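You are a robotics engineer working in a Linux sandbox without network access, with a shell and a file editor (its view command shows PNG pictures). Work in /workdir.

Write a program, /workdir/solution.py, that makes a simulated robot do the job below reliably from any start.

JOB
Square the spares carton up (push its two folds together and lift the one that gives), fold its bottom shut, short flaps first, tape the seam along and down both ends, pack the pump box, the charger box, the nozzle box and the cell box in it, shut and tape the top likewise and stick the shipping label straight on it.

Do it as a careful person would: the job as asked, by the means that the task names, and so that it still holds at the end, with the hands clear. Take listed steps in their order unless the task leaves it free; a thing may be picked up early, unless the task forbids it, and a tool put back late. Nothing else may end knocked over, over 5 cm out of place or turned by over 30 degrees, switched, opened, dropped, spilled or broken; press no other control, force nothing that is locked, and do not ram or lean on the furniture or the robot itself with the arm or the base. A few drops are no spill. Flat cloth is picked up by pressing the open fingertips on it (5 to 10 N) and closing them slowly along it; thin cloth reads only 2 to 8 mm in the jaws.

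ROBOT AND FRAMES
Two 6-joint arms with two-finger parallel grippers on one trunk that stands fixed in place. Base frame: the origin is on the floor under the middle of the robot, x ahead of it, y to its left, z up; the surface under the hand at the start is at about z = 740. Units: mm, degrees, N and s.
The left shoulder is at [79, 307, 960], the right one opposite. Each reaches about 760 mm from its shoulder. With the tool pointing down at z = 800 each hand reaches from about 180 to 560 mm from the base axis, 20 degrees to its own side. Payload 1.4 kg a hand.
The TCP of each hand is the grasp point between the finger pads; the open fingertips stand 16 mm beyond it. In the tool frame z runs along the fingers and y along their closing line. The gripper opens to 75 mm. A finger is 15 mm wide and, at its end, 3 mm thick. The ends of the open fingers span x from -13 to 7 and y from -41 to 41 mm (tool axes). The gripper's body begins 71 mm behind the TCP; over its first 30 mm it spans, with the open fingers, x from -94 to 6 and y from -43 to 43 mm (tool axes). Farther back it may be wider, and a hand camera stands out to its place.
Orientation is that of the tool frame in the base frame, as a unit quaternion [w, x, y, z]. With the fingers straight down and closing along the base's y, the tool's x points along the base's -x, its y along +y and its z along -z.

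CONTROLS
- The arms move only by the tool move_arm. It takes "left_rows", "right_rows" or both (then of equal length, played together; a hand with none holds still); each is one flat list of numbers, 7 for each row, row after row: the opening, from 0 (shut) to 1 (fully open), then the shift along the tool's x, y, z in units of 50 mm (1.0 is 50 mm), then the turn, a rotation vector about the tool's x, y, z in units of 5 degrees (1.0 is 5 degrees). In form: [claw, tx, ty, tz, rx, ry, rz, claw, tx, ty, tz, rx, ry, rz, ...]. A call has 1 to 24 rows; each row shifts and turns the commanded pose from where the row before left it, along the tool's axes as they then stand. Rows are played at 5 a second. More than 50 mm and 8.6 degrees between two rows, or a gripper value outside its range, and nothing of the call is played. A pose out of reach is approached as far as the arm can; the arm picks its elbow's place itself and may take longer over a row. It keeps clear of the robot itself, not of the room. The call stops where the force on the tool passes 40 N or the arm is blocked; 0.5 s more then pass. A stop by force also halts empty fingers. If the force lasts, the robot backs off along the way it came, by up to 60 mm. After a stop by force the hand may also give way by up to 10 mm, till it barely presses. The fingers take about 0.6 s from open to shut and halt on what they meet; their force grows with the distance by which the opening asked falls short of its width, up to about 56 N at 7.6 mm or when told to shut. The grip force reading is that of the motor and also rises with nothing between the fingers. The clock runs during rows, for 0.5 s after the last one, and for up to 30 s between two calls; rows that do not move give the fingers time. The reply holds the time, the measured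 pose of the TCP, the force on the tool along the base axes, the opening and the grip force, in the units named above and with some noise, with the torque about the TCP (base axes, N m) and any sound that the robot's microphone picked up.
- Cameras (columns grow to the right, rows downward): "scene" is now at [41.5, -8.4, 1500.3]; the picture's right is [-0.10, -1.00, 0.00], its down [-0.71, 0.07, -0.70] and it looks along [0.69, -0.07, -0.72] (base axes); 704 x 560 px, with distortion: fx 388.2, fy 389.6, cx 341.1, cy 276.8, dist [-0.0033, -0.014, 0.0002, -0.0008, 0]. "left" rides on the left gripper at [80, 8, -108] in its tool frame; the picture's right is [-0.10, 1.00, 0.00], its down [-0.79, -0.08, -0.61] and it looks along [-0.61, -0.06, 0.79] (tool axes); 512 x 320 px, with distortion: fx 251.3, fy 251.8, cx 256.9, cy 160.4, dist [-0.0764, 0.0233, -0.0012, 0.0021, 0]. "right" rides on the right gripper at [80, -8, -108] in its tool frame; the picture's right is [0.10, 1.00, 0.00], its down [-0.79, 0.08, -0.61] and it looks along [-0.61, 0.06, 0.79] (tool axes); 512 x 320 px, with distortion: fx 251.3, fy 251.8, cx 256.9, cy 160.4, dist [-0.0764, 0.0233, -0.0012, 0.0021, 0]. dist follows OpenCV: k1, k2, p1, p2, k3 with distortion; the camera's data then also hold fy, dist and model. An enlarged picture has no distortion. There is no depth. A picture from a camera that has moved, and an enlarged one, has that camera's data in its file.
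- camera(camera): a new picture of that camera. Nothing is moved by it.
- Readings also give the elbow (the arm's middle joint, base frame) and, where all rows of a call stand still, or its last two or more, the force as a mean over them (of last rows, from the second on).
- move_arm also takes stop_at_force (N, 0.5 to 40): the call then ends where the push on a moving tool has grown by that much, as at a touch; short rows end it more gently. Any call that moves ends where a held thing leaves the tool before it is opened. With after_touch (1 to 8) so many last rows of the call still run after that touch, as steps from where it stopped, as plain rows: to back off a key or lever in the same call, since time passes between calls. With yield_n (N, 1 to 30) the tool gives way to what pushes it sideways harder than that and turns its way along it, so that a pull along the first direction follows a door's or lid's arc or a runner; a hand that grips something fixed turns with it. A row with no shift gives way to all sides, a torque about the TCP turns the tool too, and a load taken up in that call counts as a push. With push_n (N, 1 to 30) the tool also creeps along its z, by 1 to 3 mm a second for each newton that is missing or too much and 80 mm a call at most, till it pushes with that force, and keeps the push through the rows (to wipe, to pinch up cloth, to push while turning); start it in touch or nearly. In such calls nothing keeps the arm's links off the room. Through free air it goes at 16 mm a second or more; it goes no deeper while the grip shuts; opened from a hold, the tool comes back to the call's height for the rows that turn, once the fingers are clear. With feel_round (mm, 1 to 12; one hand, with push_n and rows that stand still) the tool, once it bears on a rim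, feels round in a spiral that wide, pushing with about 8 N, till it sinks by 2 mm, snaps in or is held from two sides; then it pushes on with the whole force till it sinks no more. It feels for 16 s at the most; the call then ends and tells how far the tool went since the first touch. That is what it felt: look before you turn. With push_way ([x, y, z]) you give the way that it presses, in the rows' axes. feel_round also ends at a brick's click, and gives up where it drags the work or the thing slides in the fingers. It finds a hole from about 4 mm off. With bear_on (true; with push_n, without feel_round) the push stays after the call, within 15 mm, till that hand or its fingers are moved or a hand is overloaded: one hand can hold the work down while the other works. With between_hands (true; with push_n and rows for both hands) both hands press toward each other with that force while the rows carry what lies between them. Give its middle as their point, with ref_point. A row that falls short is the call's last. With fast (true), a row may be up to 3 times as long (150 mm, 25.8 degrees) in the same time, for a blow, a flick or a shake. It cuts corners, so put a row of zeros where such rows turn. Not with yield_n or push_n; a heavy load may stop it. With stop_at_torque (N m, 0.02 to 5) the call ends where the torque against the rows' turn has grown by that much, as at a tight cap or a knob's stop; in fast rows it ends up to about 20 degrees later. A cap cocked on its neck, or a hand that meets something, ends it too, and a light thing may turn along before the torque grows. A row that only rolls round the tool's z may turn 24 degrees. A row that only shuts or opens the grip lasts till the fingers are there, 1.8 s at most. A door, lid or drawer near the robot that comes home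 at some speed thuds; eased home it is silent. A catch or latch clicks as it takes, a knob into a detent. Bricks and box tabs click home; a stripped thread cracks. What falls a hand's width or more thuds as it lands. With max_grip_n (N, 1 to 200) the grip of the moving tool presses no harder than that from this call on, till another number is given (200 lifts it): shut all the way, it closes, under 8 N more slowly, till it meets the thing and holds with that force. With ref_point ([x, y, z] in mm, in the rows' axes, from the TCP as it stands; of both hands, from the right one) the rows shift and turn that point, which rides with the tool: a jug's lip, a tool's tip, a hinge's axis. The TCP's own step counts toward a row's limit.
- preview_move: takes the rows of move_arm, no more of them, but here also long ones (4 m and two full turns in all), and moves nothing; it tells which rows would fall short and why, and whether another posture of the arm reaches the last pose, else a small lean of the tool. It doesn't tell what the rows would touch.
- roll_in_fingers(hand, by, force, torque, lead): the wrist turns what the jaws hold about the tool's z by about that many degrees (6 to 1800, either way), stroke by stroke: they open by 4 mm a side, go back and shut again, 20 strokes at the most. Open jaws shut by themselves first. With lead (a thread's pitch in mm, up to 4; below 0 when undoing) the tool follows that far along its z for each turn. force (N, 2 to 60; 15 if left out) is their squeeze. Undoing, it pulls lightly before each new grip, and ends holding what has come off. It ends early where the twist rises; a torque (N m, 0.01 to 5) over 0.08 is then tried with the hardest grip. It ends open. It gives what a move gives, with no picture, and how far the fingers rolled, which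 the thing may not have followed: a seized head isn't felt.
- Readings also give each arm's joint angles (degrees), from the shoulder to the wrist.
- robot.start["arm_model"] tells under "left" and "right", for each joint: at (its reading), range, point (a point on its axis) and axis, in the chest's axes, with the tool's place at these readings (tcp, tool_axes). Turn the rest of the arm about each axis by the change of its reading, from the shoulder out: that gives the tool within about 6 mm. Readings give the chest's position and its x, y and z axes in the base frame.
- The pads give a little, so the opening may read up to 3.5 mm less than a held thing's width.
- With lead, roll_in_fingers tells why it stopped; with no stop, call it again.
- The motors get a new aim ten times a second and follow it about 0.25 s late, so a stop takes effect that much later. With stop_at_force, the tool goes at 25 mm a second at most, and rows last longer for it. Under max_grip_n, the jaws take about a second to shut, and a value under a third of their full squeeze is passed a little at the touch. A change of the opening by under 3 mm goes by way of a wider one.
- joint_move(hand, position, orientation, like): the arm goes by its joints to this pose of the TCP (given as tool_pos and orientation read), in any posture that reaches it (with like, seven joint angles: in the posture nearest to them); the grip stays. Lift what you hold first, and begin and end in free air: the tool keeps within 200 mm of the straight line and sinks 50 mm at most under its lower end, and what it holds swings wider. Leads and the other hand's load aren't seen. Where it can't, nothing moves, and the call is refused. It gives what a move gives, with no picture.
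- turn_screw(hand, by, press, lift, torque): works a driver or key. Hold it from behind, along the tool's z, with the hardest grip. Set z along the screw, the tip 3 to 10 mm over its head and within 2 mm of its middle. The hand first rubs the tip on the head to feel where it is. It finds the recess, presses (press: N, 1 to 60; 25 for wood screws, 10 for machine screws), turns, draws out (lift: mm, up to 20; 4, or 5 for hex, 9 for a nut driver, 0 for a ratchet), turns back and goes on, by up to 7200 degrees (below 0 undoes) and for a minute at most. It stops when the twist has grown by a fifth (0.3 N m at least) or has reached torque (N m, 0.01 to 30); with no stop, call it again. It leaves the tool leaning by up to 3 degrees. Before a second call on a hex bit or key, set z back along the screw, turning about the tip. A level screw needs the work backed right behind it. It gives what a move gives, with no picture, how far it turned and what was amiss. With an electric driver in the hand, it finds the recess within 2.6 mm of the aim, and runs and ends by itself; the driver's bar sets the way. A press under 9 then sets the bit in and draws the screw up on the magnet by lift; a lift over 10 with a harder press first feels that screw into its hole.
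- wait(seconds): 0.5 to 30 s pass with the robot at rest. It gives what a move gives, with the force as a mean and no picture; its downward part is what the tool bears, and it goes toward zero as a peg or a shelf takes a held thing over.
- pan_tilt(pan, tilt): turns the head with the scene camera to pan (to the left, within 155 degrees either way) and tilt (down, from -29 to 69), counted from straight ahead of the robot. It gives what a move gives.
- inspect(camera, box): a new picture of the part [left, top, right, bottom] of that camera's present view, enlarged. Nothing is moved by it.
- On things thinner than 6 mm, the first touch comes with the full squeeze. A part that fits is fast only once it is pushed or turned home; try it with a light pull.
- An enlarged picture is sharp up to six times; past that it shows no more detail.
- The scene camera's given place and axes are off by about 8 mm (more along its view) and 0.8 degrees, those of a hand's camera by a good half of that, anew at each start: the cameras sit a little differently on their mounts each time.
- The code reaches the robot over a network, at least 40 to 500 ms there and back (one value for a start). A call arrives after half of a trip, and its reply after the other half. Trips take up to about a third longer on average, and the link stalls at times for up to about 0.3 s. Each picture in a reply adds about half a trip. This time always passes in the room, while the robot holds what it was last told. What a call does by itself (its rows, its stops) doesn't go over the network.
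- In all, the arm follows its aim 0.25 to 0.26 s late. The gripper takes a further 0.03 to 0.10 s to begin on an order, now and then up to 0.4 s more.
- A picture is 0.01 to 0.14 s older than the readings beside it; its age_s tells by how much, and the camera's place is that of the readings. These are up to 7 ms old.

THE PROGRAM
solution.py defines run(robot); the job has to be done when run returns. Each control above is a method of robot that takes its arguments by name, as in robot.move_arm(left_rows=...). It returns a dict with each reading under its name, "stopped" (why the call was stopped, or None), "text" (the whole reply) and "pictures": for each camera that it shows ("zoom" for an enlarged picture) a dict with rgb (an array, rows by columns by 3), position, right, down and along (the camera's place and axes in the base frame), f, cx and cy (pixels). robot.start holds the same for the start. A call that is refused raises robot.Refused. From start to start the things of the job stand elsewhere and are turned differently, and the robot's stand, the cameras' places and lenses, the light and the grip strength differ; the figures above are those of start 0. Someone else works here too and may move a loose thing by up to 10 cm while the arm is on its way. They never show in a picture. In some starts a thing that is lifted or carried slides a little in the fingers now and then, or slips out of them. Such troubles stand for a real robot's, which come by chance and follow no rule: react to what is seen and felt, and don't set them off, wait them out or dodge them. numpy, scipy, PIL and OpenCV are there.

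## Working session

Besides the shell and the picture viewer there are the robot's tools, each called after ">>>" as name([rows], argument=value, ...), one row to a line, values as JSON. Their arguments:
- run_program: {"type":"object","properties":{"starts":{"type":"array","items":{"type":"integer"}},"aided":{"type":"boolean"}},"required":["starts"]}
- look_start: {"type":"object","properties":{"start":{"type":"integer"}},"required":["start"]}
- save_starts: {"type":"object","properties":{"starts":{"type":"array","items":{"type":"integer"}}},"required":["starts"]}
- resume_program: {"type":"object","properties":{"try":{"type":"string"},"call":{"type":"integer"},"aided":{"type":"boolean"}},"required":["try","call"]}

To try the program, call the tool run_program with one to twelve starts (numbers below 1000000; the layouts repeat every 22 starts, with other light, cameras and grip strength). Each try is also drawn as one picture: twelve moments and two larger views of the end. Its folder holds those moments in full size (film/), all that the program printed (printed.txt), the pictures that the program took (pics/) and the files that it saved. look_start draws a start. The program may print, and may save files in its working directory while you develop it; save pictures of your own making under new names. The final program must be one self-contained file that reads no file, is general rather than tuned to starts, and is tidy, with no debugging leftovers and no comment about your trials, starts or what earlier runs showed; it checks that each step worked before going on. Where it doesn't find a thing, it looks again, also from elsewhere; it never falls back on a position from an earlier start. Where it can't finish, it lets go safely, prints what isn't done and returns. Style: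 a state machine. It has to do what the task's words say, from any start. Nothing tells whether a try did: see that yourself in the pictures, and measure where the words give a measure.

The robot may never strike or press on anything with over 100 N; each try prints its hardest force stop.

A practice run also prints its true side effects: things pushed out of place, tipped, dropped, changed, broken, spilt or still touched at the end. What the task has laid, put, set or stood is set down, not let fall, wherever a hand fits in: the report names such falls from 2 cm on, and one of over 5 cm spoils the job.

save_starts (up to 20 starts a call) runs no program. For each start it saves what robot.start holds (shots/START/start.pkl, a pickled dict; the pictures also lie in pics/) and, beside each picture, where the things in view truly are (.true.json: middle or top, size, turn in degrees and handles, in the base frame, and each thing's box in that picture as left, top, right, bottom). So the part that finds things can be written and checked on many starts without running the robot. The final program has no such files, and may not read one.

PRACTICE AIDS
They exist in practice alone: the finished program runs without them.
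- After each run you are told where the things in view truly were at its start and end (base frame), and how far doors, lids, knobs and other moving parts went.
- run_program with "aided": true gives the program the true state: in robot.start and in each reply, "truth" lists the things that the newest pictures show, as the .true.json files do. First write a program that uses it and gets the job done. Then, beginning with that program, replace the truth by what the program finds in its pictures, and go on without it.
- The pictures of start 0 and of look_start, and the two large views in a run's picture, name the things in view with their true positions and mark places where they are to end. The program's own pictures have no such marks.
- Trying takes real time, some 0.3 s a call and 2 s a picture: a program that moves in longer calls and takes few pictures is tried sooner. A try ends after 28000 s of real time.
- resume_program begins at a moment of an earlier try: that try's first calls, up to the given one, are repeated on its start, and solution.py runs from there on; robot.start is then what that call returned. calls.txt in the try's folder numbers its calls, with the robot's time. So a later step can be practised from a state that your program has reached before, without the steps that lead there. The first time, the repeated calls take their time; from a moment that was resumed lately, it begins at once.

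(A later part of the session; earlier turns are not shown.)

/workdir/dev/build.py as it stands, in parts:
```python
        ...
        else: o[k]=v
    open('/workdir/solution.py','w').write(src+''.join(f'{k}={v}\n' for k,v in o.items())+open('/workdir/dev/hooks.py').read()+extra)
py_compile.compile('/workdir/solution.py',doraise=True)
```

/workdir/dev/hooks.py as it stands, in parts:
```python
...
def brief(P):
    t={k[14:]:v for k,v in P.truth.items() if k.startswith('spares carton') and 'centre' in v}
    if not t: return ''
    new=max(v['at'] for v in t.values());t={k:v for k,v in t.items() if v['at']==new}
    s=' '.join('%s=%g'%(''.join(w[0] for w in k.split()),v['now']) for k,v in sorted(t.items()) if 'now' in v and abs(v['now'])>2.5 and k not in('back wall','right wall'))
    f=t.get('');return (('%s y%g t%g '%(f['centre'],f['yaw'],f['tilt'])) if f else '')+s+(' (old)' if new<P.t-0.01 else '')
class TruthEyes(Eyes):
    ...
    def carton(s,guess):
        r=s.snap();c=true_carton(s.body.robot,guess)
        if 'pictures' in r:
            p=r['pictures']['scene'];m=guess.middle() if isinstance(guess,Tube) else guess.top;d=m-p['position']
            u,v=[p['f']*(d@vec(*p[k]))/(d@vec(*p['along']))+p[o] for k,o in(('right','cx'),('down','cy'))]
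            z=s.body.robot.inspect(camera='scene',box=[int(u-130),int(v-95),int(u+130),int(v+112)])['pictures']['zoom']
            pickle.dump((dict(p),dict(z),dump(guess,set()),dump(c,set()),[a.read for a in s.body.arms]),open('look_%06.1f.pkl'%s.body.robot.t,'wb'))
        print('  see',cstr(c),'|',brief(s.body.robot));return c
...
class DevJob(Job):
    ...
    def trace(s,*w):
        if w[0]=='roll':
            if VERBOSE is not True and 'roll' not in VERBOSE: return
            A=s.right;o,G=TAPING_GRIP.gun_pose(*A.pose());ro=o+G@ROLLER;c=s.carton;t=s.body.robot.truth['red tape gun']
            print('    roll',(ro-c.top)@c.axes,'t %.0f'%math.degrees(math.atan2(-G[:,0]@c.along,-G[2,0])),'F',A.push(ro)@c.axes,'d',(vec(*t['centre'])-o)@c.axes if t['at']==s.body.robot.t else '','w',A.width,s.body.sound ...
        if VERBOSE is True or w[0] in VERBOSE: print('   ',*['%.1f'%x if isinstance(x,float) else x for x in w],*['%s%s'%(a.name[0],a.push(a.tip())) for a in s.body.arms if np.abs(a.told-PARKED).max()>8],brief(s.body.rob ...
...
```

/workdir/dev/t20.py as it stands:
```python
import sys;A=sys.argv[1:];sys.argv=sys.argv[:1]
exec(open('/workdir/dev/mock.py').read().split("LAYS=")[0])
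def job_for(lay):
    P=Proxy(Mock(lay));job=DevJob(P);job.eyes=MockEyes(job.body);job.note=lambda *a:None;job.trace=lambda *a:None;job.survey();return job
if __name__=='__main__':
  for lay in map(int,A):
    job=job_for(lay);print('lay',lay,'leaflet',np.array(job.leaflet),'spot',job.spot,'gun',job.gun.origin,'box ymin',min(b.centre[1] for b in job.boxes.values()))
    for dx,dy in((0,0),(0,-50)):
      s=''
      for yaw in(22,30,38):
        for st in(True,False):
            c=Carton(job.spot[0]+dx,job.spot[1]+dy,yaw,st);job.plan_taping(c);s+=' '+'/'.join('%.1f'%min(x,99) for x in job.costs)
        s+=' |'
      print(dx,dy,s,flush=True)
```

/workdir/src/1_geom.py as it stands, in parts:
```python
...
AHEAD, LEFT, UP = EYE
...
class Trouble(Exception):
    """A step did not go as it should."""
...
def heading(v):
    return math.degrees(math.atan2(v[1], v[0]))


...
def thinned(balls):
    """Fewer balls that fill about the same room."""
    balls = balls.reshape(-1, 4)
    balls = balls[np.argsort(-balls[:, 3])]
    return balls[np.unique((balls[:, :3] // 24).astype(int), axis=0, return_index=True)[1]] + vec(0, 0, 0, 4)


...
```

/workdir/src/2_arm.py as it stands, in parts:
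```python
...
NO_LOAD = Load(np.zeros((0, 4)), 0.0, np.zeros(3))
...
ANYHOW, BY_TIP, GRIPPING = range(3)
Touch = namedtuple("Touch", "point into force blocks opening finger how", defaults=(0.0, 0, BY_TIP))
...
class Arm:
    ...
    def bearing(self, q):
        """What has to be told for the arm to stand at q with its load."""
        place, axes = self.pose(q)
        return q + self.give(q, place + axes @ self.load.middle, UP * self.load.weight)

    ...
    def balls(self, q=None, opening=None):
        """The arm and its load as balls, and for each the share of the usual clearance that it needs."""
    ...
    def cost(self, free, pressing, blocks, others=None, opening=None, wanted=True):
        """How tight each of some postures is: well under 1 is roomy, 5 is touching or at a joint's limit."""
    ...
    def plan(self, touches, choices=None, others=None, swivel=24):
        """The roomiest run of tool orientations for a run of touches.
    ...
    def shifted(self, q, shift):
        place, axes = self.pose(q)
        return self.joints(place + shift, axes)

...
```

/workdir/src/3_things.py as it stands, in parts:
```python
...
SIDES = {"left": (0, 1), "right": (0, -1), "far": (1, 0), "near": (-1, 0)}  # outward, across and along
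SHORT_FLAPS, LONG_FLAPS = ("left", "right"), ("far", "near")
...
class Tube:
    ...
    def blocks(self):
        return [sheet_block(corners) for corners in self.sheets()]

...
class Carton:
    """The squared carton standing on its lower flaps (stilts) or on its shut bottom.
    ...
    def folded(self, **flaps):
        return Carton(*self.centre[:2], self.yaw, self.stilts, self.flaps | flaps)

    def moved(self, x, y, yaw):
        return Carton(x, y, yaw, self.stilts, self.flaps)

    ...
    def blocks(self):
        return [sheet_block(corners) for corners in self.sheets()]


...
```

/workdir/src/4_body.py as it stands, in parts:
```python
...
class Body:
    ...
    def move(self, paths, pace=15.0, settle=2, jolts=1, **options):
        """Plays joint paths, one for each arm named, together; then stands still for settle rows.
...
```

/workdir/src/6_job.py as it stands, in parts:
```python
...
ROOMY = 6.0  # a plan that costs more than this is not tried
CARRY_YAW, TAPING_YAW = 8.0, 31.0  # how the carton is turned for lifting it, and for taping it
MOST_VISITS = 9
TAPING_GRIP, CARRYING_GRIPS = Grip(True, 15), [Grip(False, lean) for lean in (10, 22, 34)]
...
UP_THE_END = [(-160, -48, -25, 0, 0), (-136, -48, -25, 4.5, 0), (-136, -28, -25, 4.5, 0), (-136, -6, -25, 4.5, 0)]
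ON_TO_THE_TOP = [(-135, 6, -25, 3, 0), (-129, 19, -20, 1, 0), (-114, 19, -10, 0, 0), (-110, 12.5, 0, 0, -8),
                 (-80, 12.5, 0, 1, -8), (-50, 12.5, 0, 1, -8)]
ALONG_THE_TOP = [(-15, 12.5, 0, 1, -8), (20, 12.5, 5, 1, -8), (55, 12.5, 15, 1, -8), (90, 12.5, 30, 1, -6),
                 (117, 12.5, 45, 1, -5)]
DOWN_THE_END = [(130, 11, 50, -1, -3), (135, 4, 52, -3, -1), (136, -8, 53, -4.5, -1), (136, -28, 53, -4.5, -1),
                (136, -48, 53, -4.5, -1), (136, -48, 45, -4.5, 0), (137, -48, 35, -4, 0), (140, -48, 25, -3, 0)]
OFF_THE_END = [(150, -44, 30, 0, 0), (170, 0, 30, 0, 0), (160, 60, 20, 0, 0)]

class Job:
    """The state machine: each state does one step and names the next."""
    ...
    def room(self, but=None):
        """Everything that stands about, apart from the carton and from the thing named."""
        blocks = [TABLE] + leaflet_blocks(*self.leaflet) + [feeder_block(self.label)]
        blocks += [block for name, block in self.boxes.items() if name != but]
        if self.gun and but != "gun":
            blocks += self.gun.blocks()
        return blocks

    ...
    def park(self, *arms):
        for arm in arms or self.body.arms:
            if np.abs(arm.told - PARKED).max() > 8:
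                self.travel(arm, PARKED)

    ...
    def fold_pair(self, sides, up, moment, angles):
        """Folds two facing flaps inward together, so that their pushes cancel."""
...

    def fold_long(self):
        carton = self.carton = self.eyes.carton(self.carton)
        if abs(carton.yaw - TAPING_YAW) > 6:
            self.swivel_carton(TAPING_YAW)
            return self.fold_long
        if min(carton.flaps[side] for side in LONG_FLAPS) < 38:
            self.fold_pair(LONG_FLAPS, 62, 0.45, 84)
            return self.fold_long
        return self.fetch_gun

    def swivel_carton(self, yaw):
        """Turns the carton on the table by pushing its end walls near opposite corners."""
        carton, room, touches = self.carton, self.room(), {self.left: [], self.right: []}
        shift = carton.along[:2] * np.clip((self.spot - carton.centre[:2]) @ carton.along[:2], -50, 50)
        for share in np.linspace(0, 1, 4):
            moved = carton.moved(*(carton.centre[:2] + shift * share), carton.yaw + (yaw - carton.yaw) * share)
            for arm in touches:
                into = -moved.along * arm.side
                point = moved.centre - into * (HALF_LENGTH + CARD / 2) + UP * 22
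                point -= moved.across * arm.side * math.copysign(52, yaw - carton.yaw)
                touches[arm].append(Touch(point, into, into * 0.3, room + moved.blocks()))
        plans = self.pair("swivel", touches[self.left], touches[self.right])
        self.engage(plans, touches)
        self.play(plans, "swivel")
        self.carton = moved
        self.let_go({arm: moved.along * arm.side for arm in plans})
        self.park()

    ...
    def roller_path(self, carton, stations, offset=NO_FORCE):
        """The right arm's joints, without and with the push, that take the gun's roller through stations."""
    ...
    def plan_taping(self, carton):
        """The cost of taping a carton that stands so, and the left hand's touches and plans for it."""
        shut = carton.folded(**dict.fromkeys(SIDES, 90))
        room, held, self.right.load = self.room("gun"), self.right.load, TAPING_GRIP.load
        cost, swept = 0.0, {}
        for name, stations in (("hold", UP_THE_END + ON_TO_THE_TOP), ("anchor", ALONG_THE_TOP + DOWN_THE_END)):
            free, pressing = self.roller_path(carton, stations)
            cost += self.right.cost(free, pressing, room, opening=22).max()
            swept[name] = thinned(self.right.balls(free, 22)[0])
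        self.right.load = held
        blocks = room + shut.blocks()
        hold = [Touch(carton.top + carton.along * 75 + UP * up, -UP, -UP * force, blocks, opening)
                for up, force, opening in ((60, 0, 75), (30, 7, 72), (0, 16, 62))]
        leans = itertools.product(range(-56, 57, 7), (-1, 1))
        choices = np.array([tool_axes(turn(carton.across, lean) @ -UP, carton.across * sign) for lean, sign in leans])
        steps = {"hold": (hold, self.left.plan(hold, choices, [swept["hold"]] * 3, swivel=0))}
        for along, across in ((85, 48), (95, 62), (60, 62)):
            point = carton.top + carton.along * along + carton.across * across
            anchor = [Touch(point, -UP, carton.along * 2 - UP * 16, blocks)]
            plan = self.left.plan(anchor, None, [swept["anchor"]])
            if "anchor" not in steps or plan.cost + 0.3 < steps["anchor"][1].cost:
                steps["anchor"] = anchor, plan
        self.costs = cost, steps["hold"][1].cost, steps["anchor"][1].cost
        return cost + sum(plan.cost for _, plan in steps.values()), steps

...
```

```bash
cd /workdir; export OMP_NUM_THREADS=1 OPENBLAS_NUM_THREADS=1; cat > dev/t21.py <<'E'
exec(open('/workdir/dev/t20.py').read().split("if __name__")[0])
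for lay in map(int,A):
    job=job_for(lay);print('lay',lay,'spot',job.spot)
    for st in (True,False):
      for yaw in (24,33):
        c=Carton(job.spot[0]-8,job.spot[1],yaw,st);shut=c.folded(**dict.fromkeys(SIDES,90));room=job.room('gun');job.right.load=TAPING_GRIP.load
        f,p=job.roller_path(c,ALONG_THE_TOP+DOWN_THE_END);sw=thinned(job.right.balls(f,22)[0]);rc=job.right.cost(f,p,room,opening=22);f,p=job.roller_path(c,UP_THE_END+ON_TO_THE_TOP);rc0=job.right.cost(f,p,room,opening=22);job.right.load=NO_LOAD
        s=''
        for al,ac in ((95,62),(60,70),(100,72),(20,70),(100,-65),(60,-70),(20,-70)):
            o=[]
            for how in (ANYHOW,BY_TIP):
                pl=job.left.plan([Touch(c.top+c.along*al+c.across*ac,-UP,c.along*2-UP*14,room+shut.blocks(),how=how)],None,[sw]);o.append(pl)
            R=o[0].axes[0]
            s+=' (%d,%d) %.1f/%.1f[%d,%d]'%(al,ac,min(o[0].cost,99),min(o[1].cost,99),heading(R[:,2]),-math.degrees(math.asin(R[2,2])))
        print(' ',int(st),yaw,'R %.1f %.1f'%(rc0.max(),rc.max()),s,flush=True)
E
python3 dev/t21.py 18 6 0
```

```text
lay 18 spot [ 398. -150.]
  1 24 R 0.0 0.1  (95,62) 26.0/32.9[-118,18] (60,70) 13.1/99.0[-115,15] (100,72) 13.4/18.6[-116,18] (20,70) 18.7/99.0[-113,7] (100,-65) 99.0/99.0[-70,9] (60,-70) 99.0/99.0[10,15] (20,-70) 16.3/99.0[8,11]
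  1 33 R 0.1 0.1  (95,62) 0.5/0.7[-107,21] (60,70) 0.4/1.4[-111,26] (100,72) 0.3/0.6[-109,26] (20,70) 0.7/2.4[-108,21] (100,-65) 99.0/99.0[-128,7] (60,-70) 99.0/99.0[-130,11] (20,-70) 99.0/99.0[-128,7]
  0 24 R 0.1 0.7  (95,62) 3.1/3.7[-105,21] (60,70) 12.0/12.4[-103,16] (100,72) 1.6/2.2[-104,21] (20,70) 52.3/73.8[-113,7] (100,-65) 99.0/99.0[-117,16] (60,-70) 99.0/99.0[-122,38] (20,-70) 99.0/99.0[-113,46]
  0 33 R 0.1 1.8  (95,62) 0.2/0.2[-108,38] (60,70) 0.2/0.3[-101,33] (100,72) 0.1/0.2[-96,46] (20,70) 0.4/0.6[-108,21] (100,-65) 99.0/99.0[-138,20] (60,-70) 99.0/99.0[-130,11] (20,-70) 99.0/99.0[-127,4]
lay 6 spot [ 443. -150.]
  1 24 R 0.0 0.1  (95,62) 30.3/99.0[-111,15] (60,70) 52.8/99.0[-108,7] (100,72) 16.0/92.5[-110,15] (20,70) 53.4/99.0[-109,4] (100,-65) 99.0/99.0[-76,9] (60,-70) 99.0/99.0[15,15] (20,-70) 99.0/99.0[10,7]
  1 33 R 0.0 0.1  (95,62) 1.7/2.3[-100,16] (60,70) 2.4/5.7[-107,26] (100,72) 0.4/1.2[-99,16] (20,70) 3.7/12.8[-104,21] (100,-65) 99.0/99.0[-56,10] (60,-70) 99.0/99.0[-125,11] (20,-70) 99.0/99.0[10,7]
  0 24 R 0.1 0.1  (95,62) 27.3/29.9[-107,7] (60,70) 99.0/99.0[-100,16] (100,72) 12.2/14.8[-106,7] (20,70) 99.0/99.0[-109,0] (100,-65) 99.0/99.0[-116,52] (60,-70) 99.0/99.0[-118,52] (20,-70) 99.0/99.0[-73,48]
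  0 33 R 0.1 0.1  (95,62) 0.4/0.6[-103,21] (60,70) 0.8/1.2[-100,16] (100,72) 0.3/0.4[-106,26] (20,70) 2.8/5.0[-91,21] (100,-65) 99.0/99.0[-133,20] (60,-70) 99.0/99.0[-105,21] (20,-70) 99.0/99.0[-102,39]
lay 0 spot [ 420. -280.]
  1 24 R 0.1 0.1  (95,62) 1.0/1.5[-110,16] (60,70) 1.4/2.1[-108,11] (100,72) 0.4/0.9[-109,16] (20,70) 2.4/4.7[-108,5] (100,-65) 30.3/99.0[-30,0] (60,-70) 7.9/99.0[1,0] (20,-70) 14.4/99.0[-9,-5]
  1 33 R 0.2 0.1  (95,62) 0.3/0.5[-104,27] (60,70) 0.3/0.5[-92,32] (100,72) 0.2/0.3[-103,27] (20,70) 0.6/0.8[-89,24] (100,-65) 27.1/99.0[0,0] (60,-70) 20.9/99.0[-10,0] (20,-70) 19.3/99.0[-9,-5]
  0 24 R 0.1 0.1  (95,62) 0.7/0.9[-110,16] (60,70) 1.4/2.0[-108,11] (100,72) 0.4/0.6[-109,16] (20,70) 3.6/5.9[-108,5] (100,-65) 99.0/99.0[-63,0] (60,-70) 99.0/99.0[-42,0] (20,-70) 99.0/99.0[-108,0]
  0 33 R 0.2 0.7  (95,62) 0.2/0.3[-98,39] (60,70) 0.3/0.4[-92,32] (100,72) 0.2/0.2[-97,39] (20,70) 0.6/0.8[-100,21] (100,-65) 99.0/99.0[-87,0] (60,-70) 99.0/99.0[-109,-7] (20,-70) 99.0/99.0[-87,-9]
```

```bash
cd /workdir; export OMP_NUM_THREADS=1 OPENBLAS_NUM_THREADS=1; python3 - <<'E'
import re
s=open('src/6_job.py').read()
s=s.replace("for along, across in ((85, 48), (95, 62), (60, 62)):","for along, across in ((85, 50), (98, 68)):")
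s=s.replace("anchor = [Touch(point, -UP, carton.along * 2 - UP * 16, blocks)]","anchor = [Touch(point, -UP, carton.along * 2 - UP * 14, blocks)]")
open('src/6_job.py','w').write(s)
s=open('dev/t20.py').read()
s=s.replace("for dx,dy in((0,0),(0,-50)):","for dx,dy in((-8,0),):").replace("(22,30,38)","(30,34,38,43)")
open('dev/t20.py','w').write(s)
E
python3 dev/build.py; (python3 dev/t20.py 18 6 0 4 8 > /tmp/a.txt &  python3 dev/t20.py 17 21 2 14 1 > /tmp/b.txt; wait); cat /tmp/a.txt /tmp/b.txt
```

```text
lay 18 leaflet [ 593. -135.    0.] spot [ 398. -150.] gun [ 494. -456.  769.] box ymin 149.0
-8 0  0.1/0.0/1.7 1.7/0.0/0.4 | 0.1/0.0/0.5 1.9/0.0/0.3 | 0.2/0.0/0.4 1.9/0.0/0.2 | 0.3/0.0/0.3 2.0/0.0/0.2 |
lay 6 leaflet [ 678. -174.    0.] spot [ 443. -150.] gun [ 566. -486.  769.] box ymin 80.0
-8 0  0.1/0.0/7.1 0.1/0.0/1.4 | 0.1/0.0/1.4 0.1/0.0/0.4 | 0.1/0.0/0.4 0.2/0.0/0.3 | 0.1/0.0/0.3 0.5/0.0/0.3 |
lay 0 leaflet [ 643. -335.    0.] spot [ 420. -280.] gun [ 544. -656.  769.] box ymin -76.0
-8 0  0.2/0.1/0.5 0.5/0.0/0.3 | 0.3/0.1/0.3 1.1/0.0/0.2 | 99.0/0.1/0.3 2.1/0.0/0.5 | 99.0/0.1/0.5 99.0/0.0/0.4 |
lay 4 leaflet [ 539.  -224.3   -1. ] spot [ 344. -160.] gun [ 454. -535.  769.] box ymin 27.0
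-8 0  1.9/0.0/0.4 2.0/0.0/0.3 | 9.0/0.0/0.3 9.0/0.0/0.2 | 61.4/0.0/0.3 61.4/0.0/0.2 | 99.0/0.0/0.3 99.0/0.0/0.2 |
lay 8 leaflet [ 648. -315.    0.] spot [ 420. -270.] gun [ 533. -680.  769.] box ymin -60.0
-8 0  0.2/0.1/0.4 0.5/0.0/0.3 | 0.2/0.1/0.2 1.0/0.0/0.5 | 99.0/0.1/0.2 1.8/0.0/0.5 | 99.0/0.1/0.4 3.6/0.0/0.4 |
lay 17 leaflet [ 533.1 -164.6   -2. ] spot [ 338.1 -150. ] gun [ 397. -507.  769.] box ymin 62.0
-8 0  3.6/0.0/0.4 3.7/0.0/0.2 | 18.4/0.0/0.3 18.4/0.0/0.2 | 99.0/0.0/0.3 99.0/0.0/0.2 | 99.0/0.0/0.3 99.0/0.0/0.2 |
lay 21 leaflet [ 693. -185.    0.] spot [ 458. -150.] gun [ 594. -506.  769.] box ymin 62.0
-8 0  0.1/0.0/10.0 0.1/0.0/2.4 | 0.1/0.0/2.0 0.1/0.0/0.6 | 0.1/0.0/0.5 0.1/0.0/0.5 | 0.1/0.0/0.4 0.2/0.0/0.3 |
lay 2 leaflet [ 643. -285.    0.] spot [ 420. -240.] gun [ 544. -606.  769.] box ymin -37.0
-8 0  0.2/0.0/0.5 0.5/0.0/0.3 | 0.2/0.0/0.5 0.9/0.0/0.2 | 0.2/0.0/0.4 1.5/0.0/0.5 | 99.0/0.0/0.4 2.3/0.0/0.4 |
lay 14 leaflet [ 643. -235.    0.] spot [ 420. -160.] gun [ 544.  -552.6  769. ] box ymin 30.0
-8 0  0.1/0.0/2.3 0.4/0.0/0.5 | 0.1/0.0/0.6 0.8/0.0/0.5 | 0.1/0.0/0.5 1.4/0.0/0.3 | 0.2/0.0/0.3 1.8/0.0/0.2 |
lay 1 leaflet [ 586.1 -185.6   -2. ] spot [ 391.1 -150. ] gun [ 529. -532.  769.] box ymin 114.0
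-8 0  0.1/0.0/1.8 1.9/0.0/0.3 | 0.1/0.0/0.4 1.9/0.0/0.3 | 0.3/0.0/0.3 1.9/0.0/0.2 | 0.7/0.0/0.3 2.3/0.0/0.2 |
```

```bash
cd /workdir; python3 - <<'E'
s=open('src/6_job.py').read()
old=s[s.index("    def fold_long(self):"):s.index("    def swivel_carton")]
new='''    def fold_long(self):
        """Turns the carton to where both hands have room for taping, and folds the long flaps."""
        carton = self.carton = self.eyes.carton(self.carton)
        if self.plan_taping(carton)[0] > 2:
            yaws = np.arange(22, 44, 2.5)
            costs = [min(self.plan_taping(carton.moved(*self.swivel_goal(), yaw))[0], 50) for yaw in yaws]
            best = yaws[1 + np.convolve(costs, (1, 2, 1), "valid").argmin()]
            if abs(best - carton.yaw) > 3:
                self.swivel_carton(best)
                return self.fold_long
        if min(carton.flaps[side] for side in LONG_FLAPS) < 38:
            self.fold_pair(LONG_FLAPS, 62, 0.45, 84)
            return self.fold_long
        return self.fetch_gun

    def swivel_goal(self):
        """As near its spot as the carton gets by being pushed lengthwise."""
        centre, along = self.carton.centre[:2], self.carton.along[:2]
        return centre + along * np.clip((self.spot - centre) @ along, -50, 50)

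'''
s=s.replace(old,new)
s=s.replace("""        shift = carton.along[:2] * np.clip((self.spot - carton.centre[:2]) @ carton.along[:2], -50, 50)
""","""        shift, yaw = self.swivel_goal() - carton.centre[:2], yaw + math.copysign(3, yaw - carton.yaw)
""")
s=s.replace("CARRY_YAW, TAPING_YAW = 8.0, 31.0","CARRY_YAW, TAPING_YAW = 8.0, 33.0")
open('src/6_job.py','w').write(s)
E
python3 dev/build.py VERBOSE=roll,anchor at=052:tape
```

```text
resume 052_start18 call 200 460.5 460.5
```

>>> resume_program(try="052_start18", call=200, aided=true)

```text
start 18: the program ran to its end; ended at 589 s after 56 calls; force stops 0; side effects: none; picture: runs/053_start18/film.png
truly, at the start (base frame, mm): spares carton middle [425.0, -50.0, 742.0], turned -90.0 degrees; pump box middle [311.0, 191.0, 757.0], turned 59.0 degrees; spares carton inside top [380.0, -50.0, 828.0], turned -90.0 degrees; charger box middle [534.0, 256.0, 757.0], turned 55.0 degrees; nozzle box middle [419.0, 256.0, 754.0], turned 120.0 degrees; cell box middle [472.0, 149.0, 751.0], turned -112.0 degrees; shipping label middle [665.0, 160.0, 815.0], turned -90.0 degrees; spares carton front bottom flap middle [331.0, -50.0, 742.0], turned to 0.0 degrees (shut 90.0, open 0.0); spares carton left bottom flap middle [335.0, -15.0, 749.0], turned to 0.0 degrees (shut 90.0, open 0.0); spares carton back bottom flap middle [331.0, -220.0, 752.0], turned to 0.0 degrees (shut 90.0, open 0.0); spares carton left wall middle [425.0, -15.0, 749.0], turned to 2.0 degrees (shut 90.0, open 0.0); spares carton back wall middle [425.0, -220.0, 752.0], turned to 178.0 degrees (shut 90.0, open 0.0); spares carton front top flap middle [519.0, -50.0, 742.0], turned to 0.0 degrees (shut 90.0,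 open 0.0); spares carton left top flap middle [515.0, -15.0, 749.0], turned to 0.0 degrees (shut 90.0, open 0.0); spares carton back top flap middle [519.0, -220.0, 752.0], turned to 0.0 degrees (shut 90.0, open 0.0); folded teal t-shirt middle [307.0, 496.0, 769.0], turned -89.0 degrees
truly, at the end (base frame, mm): spares carton middle [311.0, -183.0, 876.0], turned -62.0 degrees; pump box middle [311.0, 191.0, 757.0], turned 59.0 degrees; spares carton inside top [387.0, -142.0, 921.0], turned -62.0 degrees; charger box middle [534.0, 256.0, 757.0], turned 55.0 degrees; nozzle box middle [419.0, 256.0, 754.0], turned 120.0 degrees; cell box middle [472.0, 149.0, 751.0], turned -112.0 degrees; shipping label middle [665.0, 160.0, 815.0], turned -90.0 degrees; folded teal t-shirt middle [307.0, 496.0, 769.0], turned -89.0 degrees; folded teal t-shirt middle [315.0, 487.0, 749.0], turned -91.0 degrees
truly, parts that move: spares carton front bottom flap turns from 90 (shut) to 0 (open) degrees: 0 at the start, 0 to 90.3 on the way, 90.2 at the end; spares carton left bottom flap turns from 90 (shut) to 0 (open) degrees: 0 at the start, 0 to 155.2 on the way, 92.2 at the end; spares carton back bottom flap turns from 90 (shut) to 0 (open) degrees: 0 at the start, 0 to 90.4 on the way, 90.3 at the end; spares carton left wall turns from 90 (shut) to 0 (open) degrees: 2 at the start, 2 to 91 on the way, 87.8 at the end; spares carton back wall turns from 90 (shut) to 0 (open) degrees: 178 at the start, 89 to 178 on the way, 92.2 at the end; spares carton front top flap turns from 90 (shut) to 0 (open) degrees: 0 at the start, -1.2 to 2.4 on the way, -0.6 at the end; spares carton left top flap turns from 90 (shut) to 0 (open) degrees: 0 at the start, 0 to 0 on the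 way, 0 at the end; spares carton back top flap turns from 90 (shut) to 0 (open) degrees: 0 at the start, -1 to 2.2 on the way, 0.7 at the end
4  1.1 -6.7] d [-6.5 -3.7 -0.9] w 21.8 rip [311.0, -183.0, 876.0] y-62 t90 bbf=90.3 fbf=90.2 lbf=92.2 lw=87.8 rbf=92.9
    roll [ 7.2 20.1 12.6] t 5 F [-1.8  1.1 -6.3] d [-6.7 -5.   0.2] w 21.8 rip [311.0, -183.0, 876.0] y-62 t90 bbf=90.3 fbf=90.2 lbf=92.2 lw=87.8 rbf=92.9
    roll [ 5.5 57.2 10.9] t 15 F [-1.8  1.3 -6.3] d [-6.8 -5.1  1.7] w 21.8 rip, rip [311.0, -182.0, 876.0] y-62 t90 bbf=90.3 fbf=90.2 lbf=92.2 lw=87.8 rbf=92.9
    roll [ 4.8 95.3  7.8] t 29 F [-1.9  1.5 -4.2] d [-6.3 -5.4  2.6] w 21.8 rip [311.0, -182.0, 876.0] y-62 t90 bbf=90.3 fbf=90.2 lbf=92.2 lw=87.8 rbf=92.9
    roll [  5.  124.4   4. ] t 44 F [-0.9  1.1 -3.6] d [-5.5 -2.8  3.3] w 21.8 rip [311.0, -182.0, 877.0] y-62 t90 bbf=90.3 fbf=90.2 lbf=92.2 lw=87.8 rbf=92.9
    roll [ -0.8 121.5   4.5] t 51 F [-0.6  0.8 -0.6] d [-5.1 -0.9  2.3] w 21.8  [311.0, -182.0, 877.0] y-62 t90 bbf=90.3 fbf=90.2 lbf=92.2 lw=87.8 rbf=92.9
    roll [ -8.6 105.1   9.9] t 58 F [-0.4  0.6  0.5] d [-4.2  0.5  3. ] w 21.8  [311.0, -182.0, 877.0] y-62 t90 bbf=90.3 fbf=90.2 lbf=92.2 lw=87.8 rbf=92.9
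    roll [-14.2  92.5   6. ] t 61 F [-0.7 -0.1 -0.5] d [-4.9  2.   3.1] w 21.8 snap [311.0, -182.0, 877.0] y-62 t90 bbf=90.3 fbf=90.2 lbf=92.2 lw=87.8 rbf=92.9
    roll [-18.2  83.4   1.5] t 64 F [-0.9 -0.1 -2.9] d [-5.   1.2  4. ] w 21.8  [311.0, -182.0, 877.0] y-62 t90 bbf=90.3 fbf=90.2 lbf=92.2 lw=87.8 rbf=92.9
    roll [-25.3  69.6   0.2] t 68 F [-1.  -0.3 -5.9] d [-4.9  2.8  4.6] w 21.8  [311.0, -182.0, 876.0] y-62 t90 bbf=90.3 fbf=90.2 lbf=92.2 lw=87.8 rbf=92.9
    roll [-27.9  57.9   0.6] t 62 F [-0.4 -0.5 -6.4] d [-5.6  2.7  4.7] w 21.8  [311.0, -182.0, 876.0] y-62 t90 bbf=90.3 fbf=90.2 lbf=92.2 lw=87.8 rbf=92.9
    roll [-22.8  51.6   0.8] t 51 F [-0.4 -0.2 -9.5] d [-7.   0.1  5.1] w 21.8  [311.0, -183.0, 876.0] y-62 t90 bbf=90.3 fbf=90.2 lbf=92.2 lw=87.8 rbf=92.9
    roll [-9.5 51.4  2.5] t 40 F [ -0.7   2.6 -11.2] d [-7.2 -1.5  5.1] w 21.8  [311.0, -182.0, 876.0] y-62 t90 bbf=90.3 fbf=90.2 lbf=92.2 lw=87.8 rbf=92.9
    roll [  8.1 105.9   3.7] t 37 F [-1.6  3.2 -9.6] d [-7.2 -5.3  4.5] w 21.8 rip [311.0, -182.0, 876.0] y-62 t90 bbf=90.3 fbf=90.2 lbf=92.2 lw=87.8 rbf=92.9
    roll [  1.9 160.4  -2.9] t 31 F [-2.2  1.5  1.5] d [-6.  -3.3  2. ] w 21.8 rip [311.0, -182.0, 877.0] y-62 t90 bbf=90.3 fbf=90.2 lbf=92.2 lw=87.8 rbf=92.9
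    roll [  7.3 163.1  56.9] t 20 F [-3.1  0.8  1.9] d [-6.3 -2.1  1.2] w 21.8  [311.0, -182.0, 877.0] y-62 t90 bbf=90.3 fbf=90.2 lbf=92.2 lw=87.8 rbf=92.9
== put_gun_down t 553.2
```

```bash
cd /workdir; python3 - <<'E'
s=open('src/6_job.py').read()
old=s[s.index("DOWN_THE_END = "):s.index("OFF_THE_END = ")]
new='''DOWN_THE_END = [(134, 10, 49, 1, -3), (144, -4, 52, 0, -1), (144, -16, 53, 0, 0), (136, -16, 53, -4.5, -0.5),
                (136, -32, 53, -4.5, -1), (136, -50, 53, -4.5, -1), (136, -50, 45, -4.5, 0), (137, -50, 35, -4, 0),
                (140, -50, 25, -3, 0)]
'''
s=s.replace(old,new)
open('src/6_job.py','w').write(s)
s=open('dev/hooks.py').read()
s=s.replace("'w',A.width,s.body.sounds[:30],brief(s.body.robot));return","s.body.sounds[:30],brief(s.body.robot)[:26]);return")
open('dev/hooks.py','w').write(s)
E
cat > dev/x_zoom.py <<'E'
def zoom_carton(self):
    self.eyes.carton(self.carton)
_p=Job.put_gun_down
def put_gun_down(self):
    _p(self);self.eyes.carton(self.carton)
DevJob.put_gun_down=put_gun_down
E
python3 dev/build.py VERBOSE=roll,anchor at=052:tape x=x_zoom.py
```

```text
resume 052_start18 call 200 460.5 460.5
```

>>> resume_program(try="052_start18", call=200, aided=true)

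```text
start 18: the program ran to its end; ended at 591 s after 59 calls; force stops 0; side effects: none; picture: runs/054_start18/film.png
truly, at the start (base frame, mm): spares carton middle [425.0, -50.0, 742.0], turned -90.0 degrees; pump box middle [311.0, 191.0, 757.0], turned 59.0 degrees; spares carton inside top [380.0, -50.0, 828.0], turned -90.0 degrees; charger box middle [534.0, 256.0, 757.0], turned 55.0 degrees; nozzle box middle [419.0, 256.0, 754.0], turned 120.0 degrees; cell box middle [472.0, 149.0, 751.0], turned -112.0 degrees; shipping label middle [665.0, 160.0, 815.0], turned -90.0 degrees; spares carton front bottom flap middle [331.0, -50.0, 742.0], turned to 0.0 degrees (shut 90.0, open 0.0); spares carton left bottom flap middle [335.0, -15.0, 749.0], turned to 0.0 degrees (shut 90.0, open 0.0); spares carton back bottom flap middle [331.0, -220.0, 752.0], turned to 0.0 degrees (shut 90.0, open 0.0); spares carton left wall middle [425.0, -15.0, 749.0], turned to 2.0 degrees (shut 90.0, open 0.0); spares carton back wall middle [425.0, -220.0, 752.0], turned to 178.0 degrees (shut 90.0, open 0.0); spares carton front top flap middle [519.0, -50.0, 742.0], turned to 0.0 degrees (shut 90.0, open 0.0); spares carton left top flap middle [515.0, -15.0, 749.0], turned to 0.0 degrees (shut 90.0, open 0.0); spares carton back top flap middle [519.0, -220.0, 752.0], turned to 0.0 degrees (shut 90.0, open 0.0); folded teal t-shirt middle [307.0, 496.0, 769.0], turned -89.0 degrees
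truly, at the end (base frame, mm): spares carton middle [350.0, -199.0, 876.0], turned -50.0 degrees; pump box middle [311.0, 191.0, 757.0], turned 59.0 degrees; spares carton inside top [417.0, -144.0, 921.0], turned -50.0 degrees; charger box middle [534.0, 256.0, 757.0], turned 55.0 degrees; nozzle box middle [419.0, 256.0, 754.0], turned 120.0 degrees; cell box middle [472.0, 149.0, 751.0], turned -112.0 degrees; shipping label middle [665.0, 160.0, 815.0], turned -90.0 degrees; folded teal t-shirt middle [307.0, 496.0, 769.0], turned -89.0 degrees; folded teal t-shirt middle [315.0, 487.0, 749.0], turned -91.0 degrees
truly, parts that move: spares carton front bottom flap turns from 90 (shut) to 0 (open) degrees: 0 at the start, 0 to 90.3 on the way, 90.1 at the end; spares carton left bottom flap turns from 90 (shut) to 0 (open) degrees: 0 at the start, 0 to 92.3 on the way, 92.2 at the end; spares carton back bottom flap turns from 90 (shut) to 0 (open) degrees: 0 at the start, 0 to 90.4 on the way, 90.3 at the end; spares carton left wall turns from 90 (shut) to 0 (open) degrees: 2 at the start, 2 to 87.8 on the way, 87.8 at the end; spares carton back wall turns from 90 (shut) to 0 (open) degrees: 178 at the start, 92.2 to 178 on the way, 92.2 at the end; spares carton front top flap turns from 90 (shut) to 0 (open) degrees: 0 at the start, -2.3 to 2.4 on the way, -0.5 at the end; spares carton left top flap turns from 90 (shut) to 0 (open) degrees: 0 at the start, 0 to 0 on the way, 0 at the end; spares carton back top flap turns from 90 (shut) to 0 (open) degrees: 0 at the start, -0.7 to 0.9 on the way, 0.9 at the end
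 -183.0, 876.0] y-6
    roll [   1.5 -118.5   19.8] t -22 F [0.1 0.2 0.3] d [-3.3 -4.2 -1.8]  [310.0, -183.0, 876.0] y-6
    roll [   7.4 -117.    20. ] t -9 F [-0.9  0.1  0.5] d [-5.7 -2.9 -2.6]  [310.0, -183.0, 876.0] y-6
    roll [   3.2 -111.2   12.3] t 0 F [ 0.6  0.3 -8.2] d [-5.3 -1.7  0. ] rip [310.0, -183.0, 876.0] y-6
    roll [  6.1 -83.2  12.1] t 1 F [-0.7  1.4 -7.1] d [-6.1 -3.5 -0.3] rip [310.0, -183.0, 876.0] y-6
    roll [  7.7 -53.3  12.8] t 1 F [-1.2  1.2 -6.9] d [-6.1 -3.3 -0.9] rip [310.0, -183.0, 876.0] y-6
    anchor 0 l[ -0.1  -0.9 -13.9] r[-1.7  0.2 -7.2] [313.0, -182.0, 876.0] y-62 t90 bbf=90.3 fbf=90.2 lbf=92.2 lw=87.8 rbf=92.9
    roll [  8.2 -17.2  13.2] t 1 F [-1.3  1.2 -6.8] d [-6.2 -4.8 -1. ] rip [313.0, -182.0, 876.0] y-6
    roll [ 8.6 19.4 12.9] t 5 F [-1.7  1.2 -6.5] d [-6.1 -5.5 -0.2] rip [313.0, -182.0, 876.0] y-6
    roll [ 7.4 57.6 10.5] t 15 F [-2.2  1.4 -6. ] d [-6.1 -5.3  2.1] rip, rip [313.0, -182.0, 876.0] y-6
    roll [ 6.7 95.6  7.7] t 29 F [-2.   1.5 -4. ] d [-6.5 -4.4  2.7] rip [313.0, -182.0, 877.0] y-6
    roll [  6.9 123.2   4.5] t 44 F [-1.5  1.4 -3.3] d [-5.6 -2.2  2.7] rip [313.0, -182.0, 877.0] y-6
    roll [  0.6 128.1   4.3] t 49 F [ 1.   1.  -2.3] d [-4.9 -2.5  2.5]  [313.0, -181.0, 877.0] y-6
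    roll [  5.7 145.1 -12.1] t 52 F [-1.2  0.9  0.7] d [-4.8 -0.8  2. ]  [313.0, -181.0, 877.0] y-6
    roll [  5.6 142.1 -17.2] t 53 F [-1.3  0.6  0.1] d [-5.1 -0.6  2.3]  [313.0, -181.0, 877.0] y-6
    roll [  4.7 137.6 -20.5] t 53 F [ 0.2 -4.7 -0.5] d [-5.4  2.2  2.5] rip [314.0, -182.0, 876.0] y-6
    roll [  4.1 138.3 -34.6] t 52 F [ 1.1 -5.1 -0.9] d [-5.4  1.3  2.7] rip [314.0, -182.0, 876.0] y-6
    roll [  4.2 137.7 -52.7] t 52 F [ 1.  -5.  -0.7] d [-4.7  1.6  3.6] rip [314.0, -182.0, 876.0] y-6
    roll [ -2.2 121.2 -49.4] t 48 F [ 0.5 -3.5  0. ] d [-4.8  0.7  2.8]  [350.0, -199.0, 876.0] y-5
    roll [  1.9 125.8 -47.1] t 38 F [-1.5 -2.6 -0.8] d [-5.4  0.1  1.8] snap [350.0, -199.0, 876.0] y-5
    roll [  6.  132.8 -48.5] t 27 F [-2.3 -1.6  0.6] d [-5.9 -2.   0.7]  [350.0, -199.0, 876.0] y-5
    roll [  6.2 149.  -45.6] t 30 F [-2.1  0.7  1.4] d [-4.5 -3.8  1.2]  [350.0, -199.0, 877.0] y-5
    roll [  3.2 162.4  -4. ] t 31 F [-2.2  1.3  1.9] d [-4.8 -3.7  1.2]  [350.0, -199.0, 877.0] y-5
    roll [  9.6 162.7  57.9] t 20 F [-3.3  0.9  1.8] d [-5.8 -1.8 -0.7]  [350.0, -199.0, 877.0] y-5
== put_gun_down t 554.3
  see carton [ 416.5 -143.2] yaw 40.0 l 92 r 93 f 90 n 90 | [350.0, -199.0, 876.0] y-50 t90
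```

```bash
cd /workdir; cat > dev/x_thr.py <<'E'
UP_THE_END = [(-160, -58, -25, 0, 0), (-136, -58, -25, 1, 0), (-136, -50, -25, 1.2, 0),(-136, -42, -25, 1.6, 0),(-136, -34, -25, 2, 0),(-136, -26, -25, 2.5, 0),(-136, -18, -25, 3, 0), (-136, -8, -25, 3.5, 0)]
ON_TO_THE_TOP = [(-135, 6, -25, 3, 0), (-129, 19, -20, 1, 0), (-114, 19, -10, 0, 0), (-110, 12.5, 0, 0, -6),(-100, 12.5, 0, 0, -3),
                 (-90, 12.5, 0, 1, -2.5), (-80, 12.5, 0, 1, -2),(-70, 12.5, 0, 1, -1.5),(-60, 12.5, 0, 1, -1),(-50, 12.5, 0, 1, -.5)]
def let_go(self,a): raise Trouble('end')
DevJob.let_go=let_go
E
python3 dev/build.py VERBOSE=roll,anchor at=052:tape x=x_thr.py; python3 - <<'E'
import pickle,glob,cv2
f=sorted(glob.glob('/workdir/runs/054_start18/look_*.pkl'))[-1]
p,z,*_=pickle.load(open(f,'rb'));cv2.imwrite('/tmp/z.png',z['rgb'][...,::-1]);print(z['rgb'].shape)
E
```

```text
resume 052_start18 call 200 460.5 460.5
(563, 704, 3)
```

>>> resume_program(try="052_start18", call=200, aided=true)

```text
start 18: the program ran to its end; ended at 509 s after 32 calls; force stops 0; side effects: sp carton back bottom is still touched; sp carton front bottom is still touched; sp gun is still touched; picture: runs/055_start18/film.png
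truly, at the start (base frame, mm): spares carton middle [425.0, -50.0, 742.0], turned -90.0 degrees; pump box middle [311.0, 191.0, 757.0], turned 59.0 degrees; spares carton inside top [380.0, -50.0, 828.0], turned -90.0 degrees; charger box middle [534.0, 256.0, 757.0], turned 55.0 degrees; nozzle box middle [419.0, 256.0, 754.0], turned 120.0 degrees; cell box middle [472.0, 149.0, 751.0], turned -112.0 degrees; shipping label middle [665.0, 160.0, 815.0], turned -90.0 degrees; spares carton front bottom flap middle [331.0, -50.0, 742.0], turned to 0.0 degrees (shut 90.0, open 0.0); spares carton left bottom flap middle [335.0, -15.0, 749.0], turned to 0.0 degrees (shut 90.0, open 0.0); spares carton back bottom flap middle [331.0, -220.0, 752.0], turned to 0.0 degrees (shut 90.0, open 0.0); spares carton left wall middle [425.0, -15.0, 749.0], turned to 2.0 degrees (shut 90.0, open 0.0); spares carton back wall middle [425.0, -220.0, 752.0], turned to 178.0 degrees (shut 90.0, open 0.0); spares carton front top flap middle [519.0, -50.0, 742.0], turned to 0.0 degrees (shut 90.0, open 0.0); spares carton left top flap middle [515.0, -15.0, 749.0], turned to 0.0 degrees (shut 90.0, open 0.0); spares carton back top flap middle [519.0, -220.0, 752.0], turned to 0.0 degrees (shut 90.0, open 0.0); folded teal t-shirt middle [307.0, 496.0, 769.0], turned -89.0 degrees
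truly, at the end (base frame, mm): spares carton middle [310.0, -183.0, 876.0], turned -62.0 degrees; pump box middle [311.0, 191.0, 757.0], turned 59.0 degrees; nozzle box middle [419.0, 256.0, 754.0], turned 120.0 degrees; cell box middle [472.0, 149.0, 751.0], turned -112.0 degrees; shipping label middle [665.0, 160.0, 815.0], turned -90.0 degrees; spares carton left bottom flap middle [349.0, -77.0, 921.0], turned to 92.2 degrees (shut 90.0, open 0.0); spares carton left wall middle [330.0, -38.0, 876.0], turned to 87.8 degrees (shut 90.0, open 0.0); red tape gun middle [432.0, -229.0, 1082.0], turned -156.0 degrees; spares carton front bottom flap middle [348.0, -163.0, 927.0], turned to 90.2 degrees (shut 90.0, open 0.0); spares carton back bottom flap middle [428.0, -127.0, 927.0], turned to 90.3 degrees (shut 90.0, open 0.0); spares carton back wall middle [466.0, -107.0, 876.0], turned to 92.2 degrees (shut 90.0, open 0.0); spares carton left top flap middle [330.0, -38.0, 786.0], turned to 0.0 degrees (shut 90.0, open 0.0); spares carton right bottom flap middle [427.0, -214.0, 921.0], turned to 92.9 degrees (shut 90.0, open 0.0); spares carton front top flap middle [310.0, -183.0, 783.0], turned to 0.6 degrees (shut 90.0, open 0.0); spares carton right wall middle [446.0, -252.0, 876.0], turned to 87.8 degrees (shut 90.0, open 0.0); carton leaflet middle [689.0, -135.0, 873.0], turned -90.0 degrees
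truly, parts that move: spares carton front bottom flap turns from 90 (shut) to 0 (open) degrees: 0 at the start, 0 to 90.2 on the way, 90.2 at the end; spares carton left bottom flap turns from 90 (shut) to 0 (open) degrees: 0 at the start, 0 to 92.3 on the way, 92.2 at the end; spares carton back bottom flap turns from 90 (shut) to 0 (open) degrees: 0 at the start, 0 to 90.4 on the way, 90.3 at the end; spares carton left wall turns from 90 (shut) to 0 (open) degrees: 2 at the start, 2 to 87.8 on the way, 87.8 at the end; spares carton back wall turns from 90 (shut) to 0 (open) degrees: 178 at the start, 92.2 to 178 on the way, 92.2 at the end; spares carton front top flap turns from 90 (shut) to 0 (open) degrees: 0 at the start, 0 to 2.4 on the way, 0.6 at the end; spares carton left top flap turns from 90 (shut) to 0 (open) degrees: 0 at the start, 0 to 0 on the way, 0 at the end; spares carton back top flap turns from 90 (shut) to 0 (open) degrees: 0 at the start, -0.7 to 1.1 on the way, 1.1 at the end
resume 460.5 460.5 tape
== tape t 460.5
  see carton [ 384.6 -144.3] yaw 28.0 l 92 r 93 f 52 n 53 | [308.0, -185.0, 876.0] y-62 t90 bbf=52.5 fbf=52.6 rbf=93
  plan tape l 0.02 (-62,62)-(-62,62)
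  plan anchor l 4.09 (-112,11)-(-112,11)
  see carton [ 386.6 -143.3] yaw 28.0 l 92 r 93 f 90 n 90 | [310.0, -184.0, 876.0] y-62 t90 bbf=90.3 fbf=90.1 lbf=92.3 lw=87.8 rbf=92.9
  gun true-read [-1.  -4.  -2.2] 87 124.0 118.63201633209468 89.69788581781867
    roll [   0.8 -161.7  -58.8] t -24 F [ 2.4  0.8 -0.2] d [-3.4 -3.  -2.3]  [310.0, -184.0, 876.0] y-6
    roll [   1.9 -135.5  -55.9] t -25 F [ 2.3  1.6 -0.7] d [-3.8 -4.4 -1.7]  [310.0, -184.0, 876.0] y-6
    roll [   2.4 -136.   -51.7] t -25 F [0.1 1.2 0.2] d [-3.1 -3.7 -2.5]  [310.0, -184.0, 876.0] y-6
    roll [   1.6 -135.3  -43.3] t -25 F [0.9 1.8 0.2] d [-3.7 -4.  -2.1]  [310.0, -184.0, 876.0] y-6
    roll [   0.6 -134.9  -35. ] t -25 F [2.  2.5 0. ] d [-3.8 -5.1 -2.1]  [310.0, -184.0, 876.0] y-6
    roll [   1.4 -134.9  -27.6] t -25 F [1.1 2.7 0.3] d [-2.9 -4.4 -2.3]  [310.0, -184.0, 876.0] y-6
    roll [   0.4 -133.5  -18.7] t -25 F [2.1 3.4 0.2] d [-3.9 -5.9 -1.9]  [310.0, -184.0, 876.0] y-6
    roll [   1.6 -134.   -10.6] t -25 F [0.3 3.3 0.8] d [-3.1 -5.1 -2.1]  [310.0, -184.0, 876.0] y-6
    roll [   1.4 -128.8    6.4] t -26 F [0.3 2.6 0.6] d [-3.6 -5.7 -2.1] rip [310.0, -184.0, 876.0] y-6
    roll [   1.8 -118.1   22.1] t -22 F [-0.4  0.1 -0.1] d [-3.7 -4.  -3. ]  [310.0, -184.0, 876.0] y-6
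    roll [   5.2 -117.9   19.6] t -9 F [-0.2  0.3  0.1] d [-5.2 -2.5 -2.3]  [310.0, -184.0, 876.0] y-6
    roll [   2.9 -112.4   12.7] t 1 F [ 0.5  0.3 -6.2] d [-6.2 -1.5 -0.5]  [310.0, -184.0, 876.0] y-6
    roll [   6.9 -107.9   14.4] t 1 F [-0.2  0.6 -2.7] d [-5.7 -1.8 -2.9]  [310.0, -183.0, 876.0] y-6
    roll [  5.1 -86.2  13.9] t -0 F [-0.2  0.8 -2.4] d [-6.8 -2.8 -2. ]  [310.0, -183.0, 876.0] y-6
    roll [  6.  -73.7  14.5] t -0 F [-0.6  0.5 -1.7] d [-5.6 -3.1 -2.3]  [310.0, -183.0, 876.0] y-6
    roll [  5.6 -62.8  14.4] t -1 F [-0.5  0.4 -1.3] d [-5.9 -3.  -1.9]  [310.0, -183.0, 876.0] y-6
    roll [  6.8 -52.7  14.6] t -1 F [-0.9  0.4 -0.4] d [-6.1 -3.8 -2.4]  [310.0, -183.0, 876.0] y-6
    roll [  5.7 -41.3  15. ] t -1 F [-0.3  0.4 -0.4] d [-6.5 -4.1 -2.6]  [310.0, -183.0, 876.0] y-6
TROUBLE end
```

View /tmp/z.png

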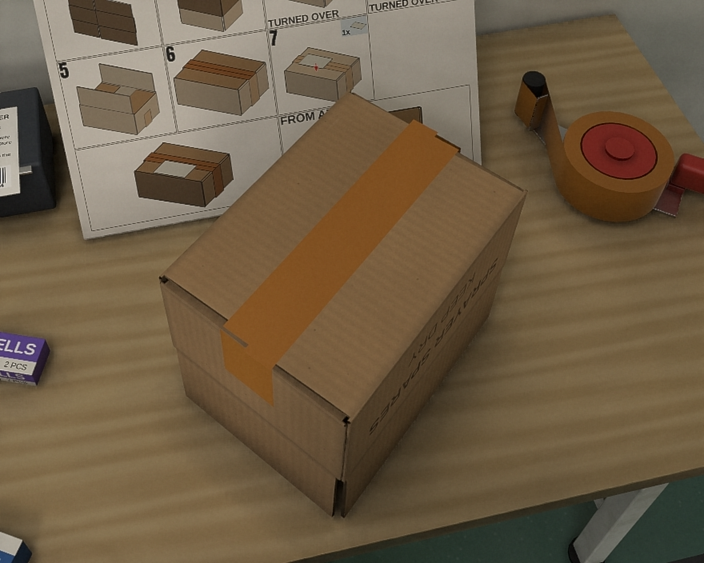

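```bash
cd /workdir; cat >> dev/x_thr.py <<'E'
def let_go(self,a):
    r=self.right;self.body.move({r:r.bearing(r.shifted(r.read,UP*30+self.carton.along*30))});self.body.robot.inspect(camera='scene',box=[260,150,480,360]);self.body.robot.camera(camera='left');raise Trouble('end')
DevJob.let_go=let_go
E
ls runs/055_start18/film runs/055_start18/pics | tail -30
```

```text
runs/055_start18/film:
00_460s.png
01_460s.png
02_461s.png
03_461s.png
04_461s.png
05_461s.png
06_477s.png
07_477s.png
08_485s.png
09_485s.png
10_509s.png
11_509s.png

runs/055_start18/pics:
246_scene.json
246_scene.png
247_scene.json
247_scene.png
248_zoom.json
248_zoom.png
255_scene.json
255_scene.png
256_zoom.json
256_zoom.png
260_scene.json
260_scene.png
```

```bash
cd /workdir; cat > dev/x_thr.py <<'E'
ON_TO_THE_TOP = ON_TO_THE_TOP[:-1]
ALONG_THE_TOP = [(-55, 12.5, 0, 1, -5), (-30, 12.5, 0, 1, -4), (-5, 12.5, 0, 1, -3.3), (20, 12.5, 0, 1, -2.7), (45, 12.5, 0, 1, -2.2),(70, 12.5, 0, 1, -1.7),(95, 12.5, 0, 1, -1.2)]
DOWN_THE_END=[(95,30,0,0,0)];OFF_THE_END=[]
_l=Job.let_go
def let_go(self,a):
    self.n=getattr(self,'n',0)+1;_l(self,a)
    if self.n==2: self.park(self.left);self.eyes.carton(self.carton);raise Trouble('end')
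DevJob.let_go=let_go
ROOMY=99
E
python3 dev/build.py VERBOSE=roll at=052:tape x=x_thr.py
```

```text
resume 052_start18 call 200 460.5 460.5
```

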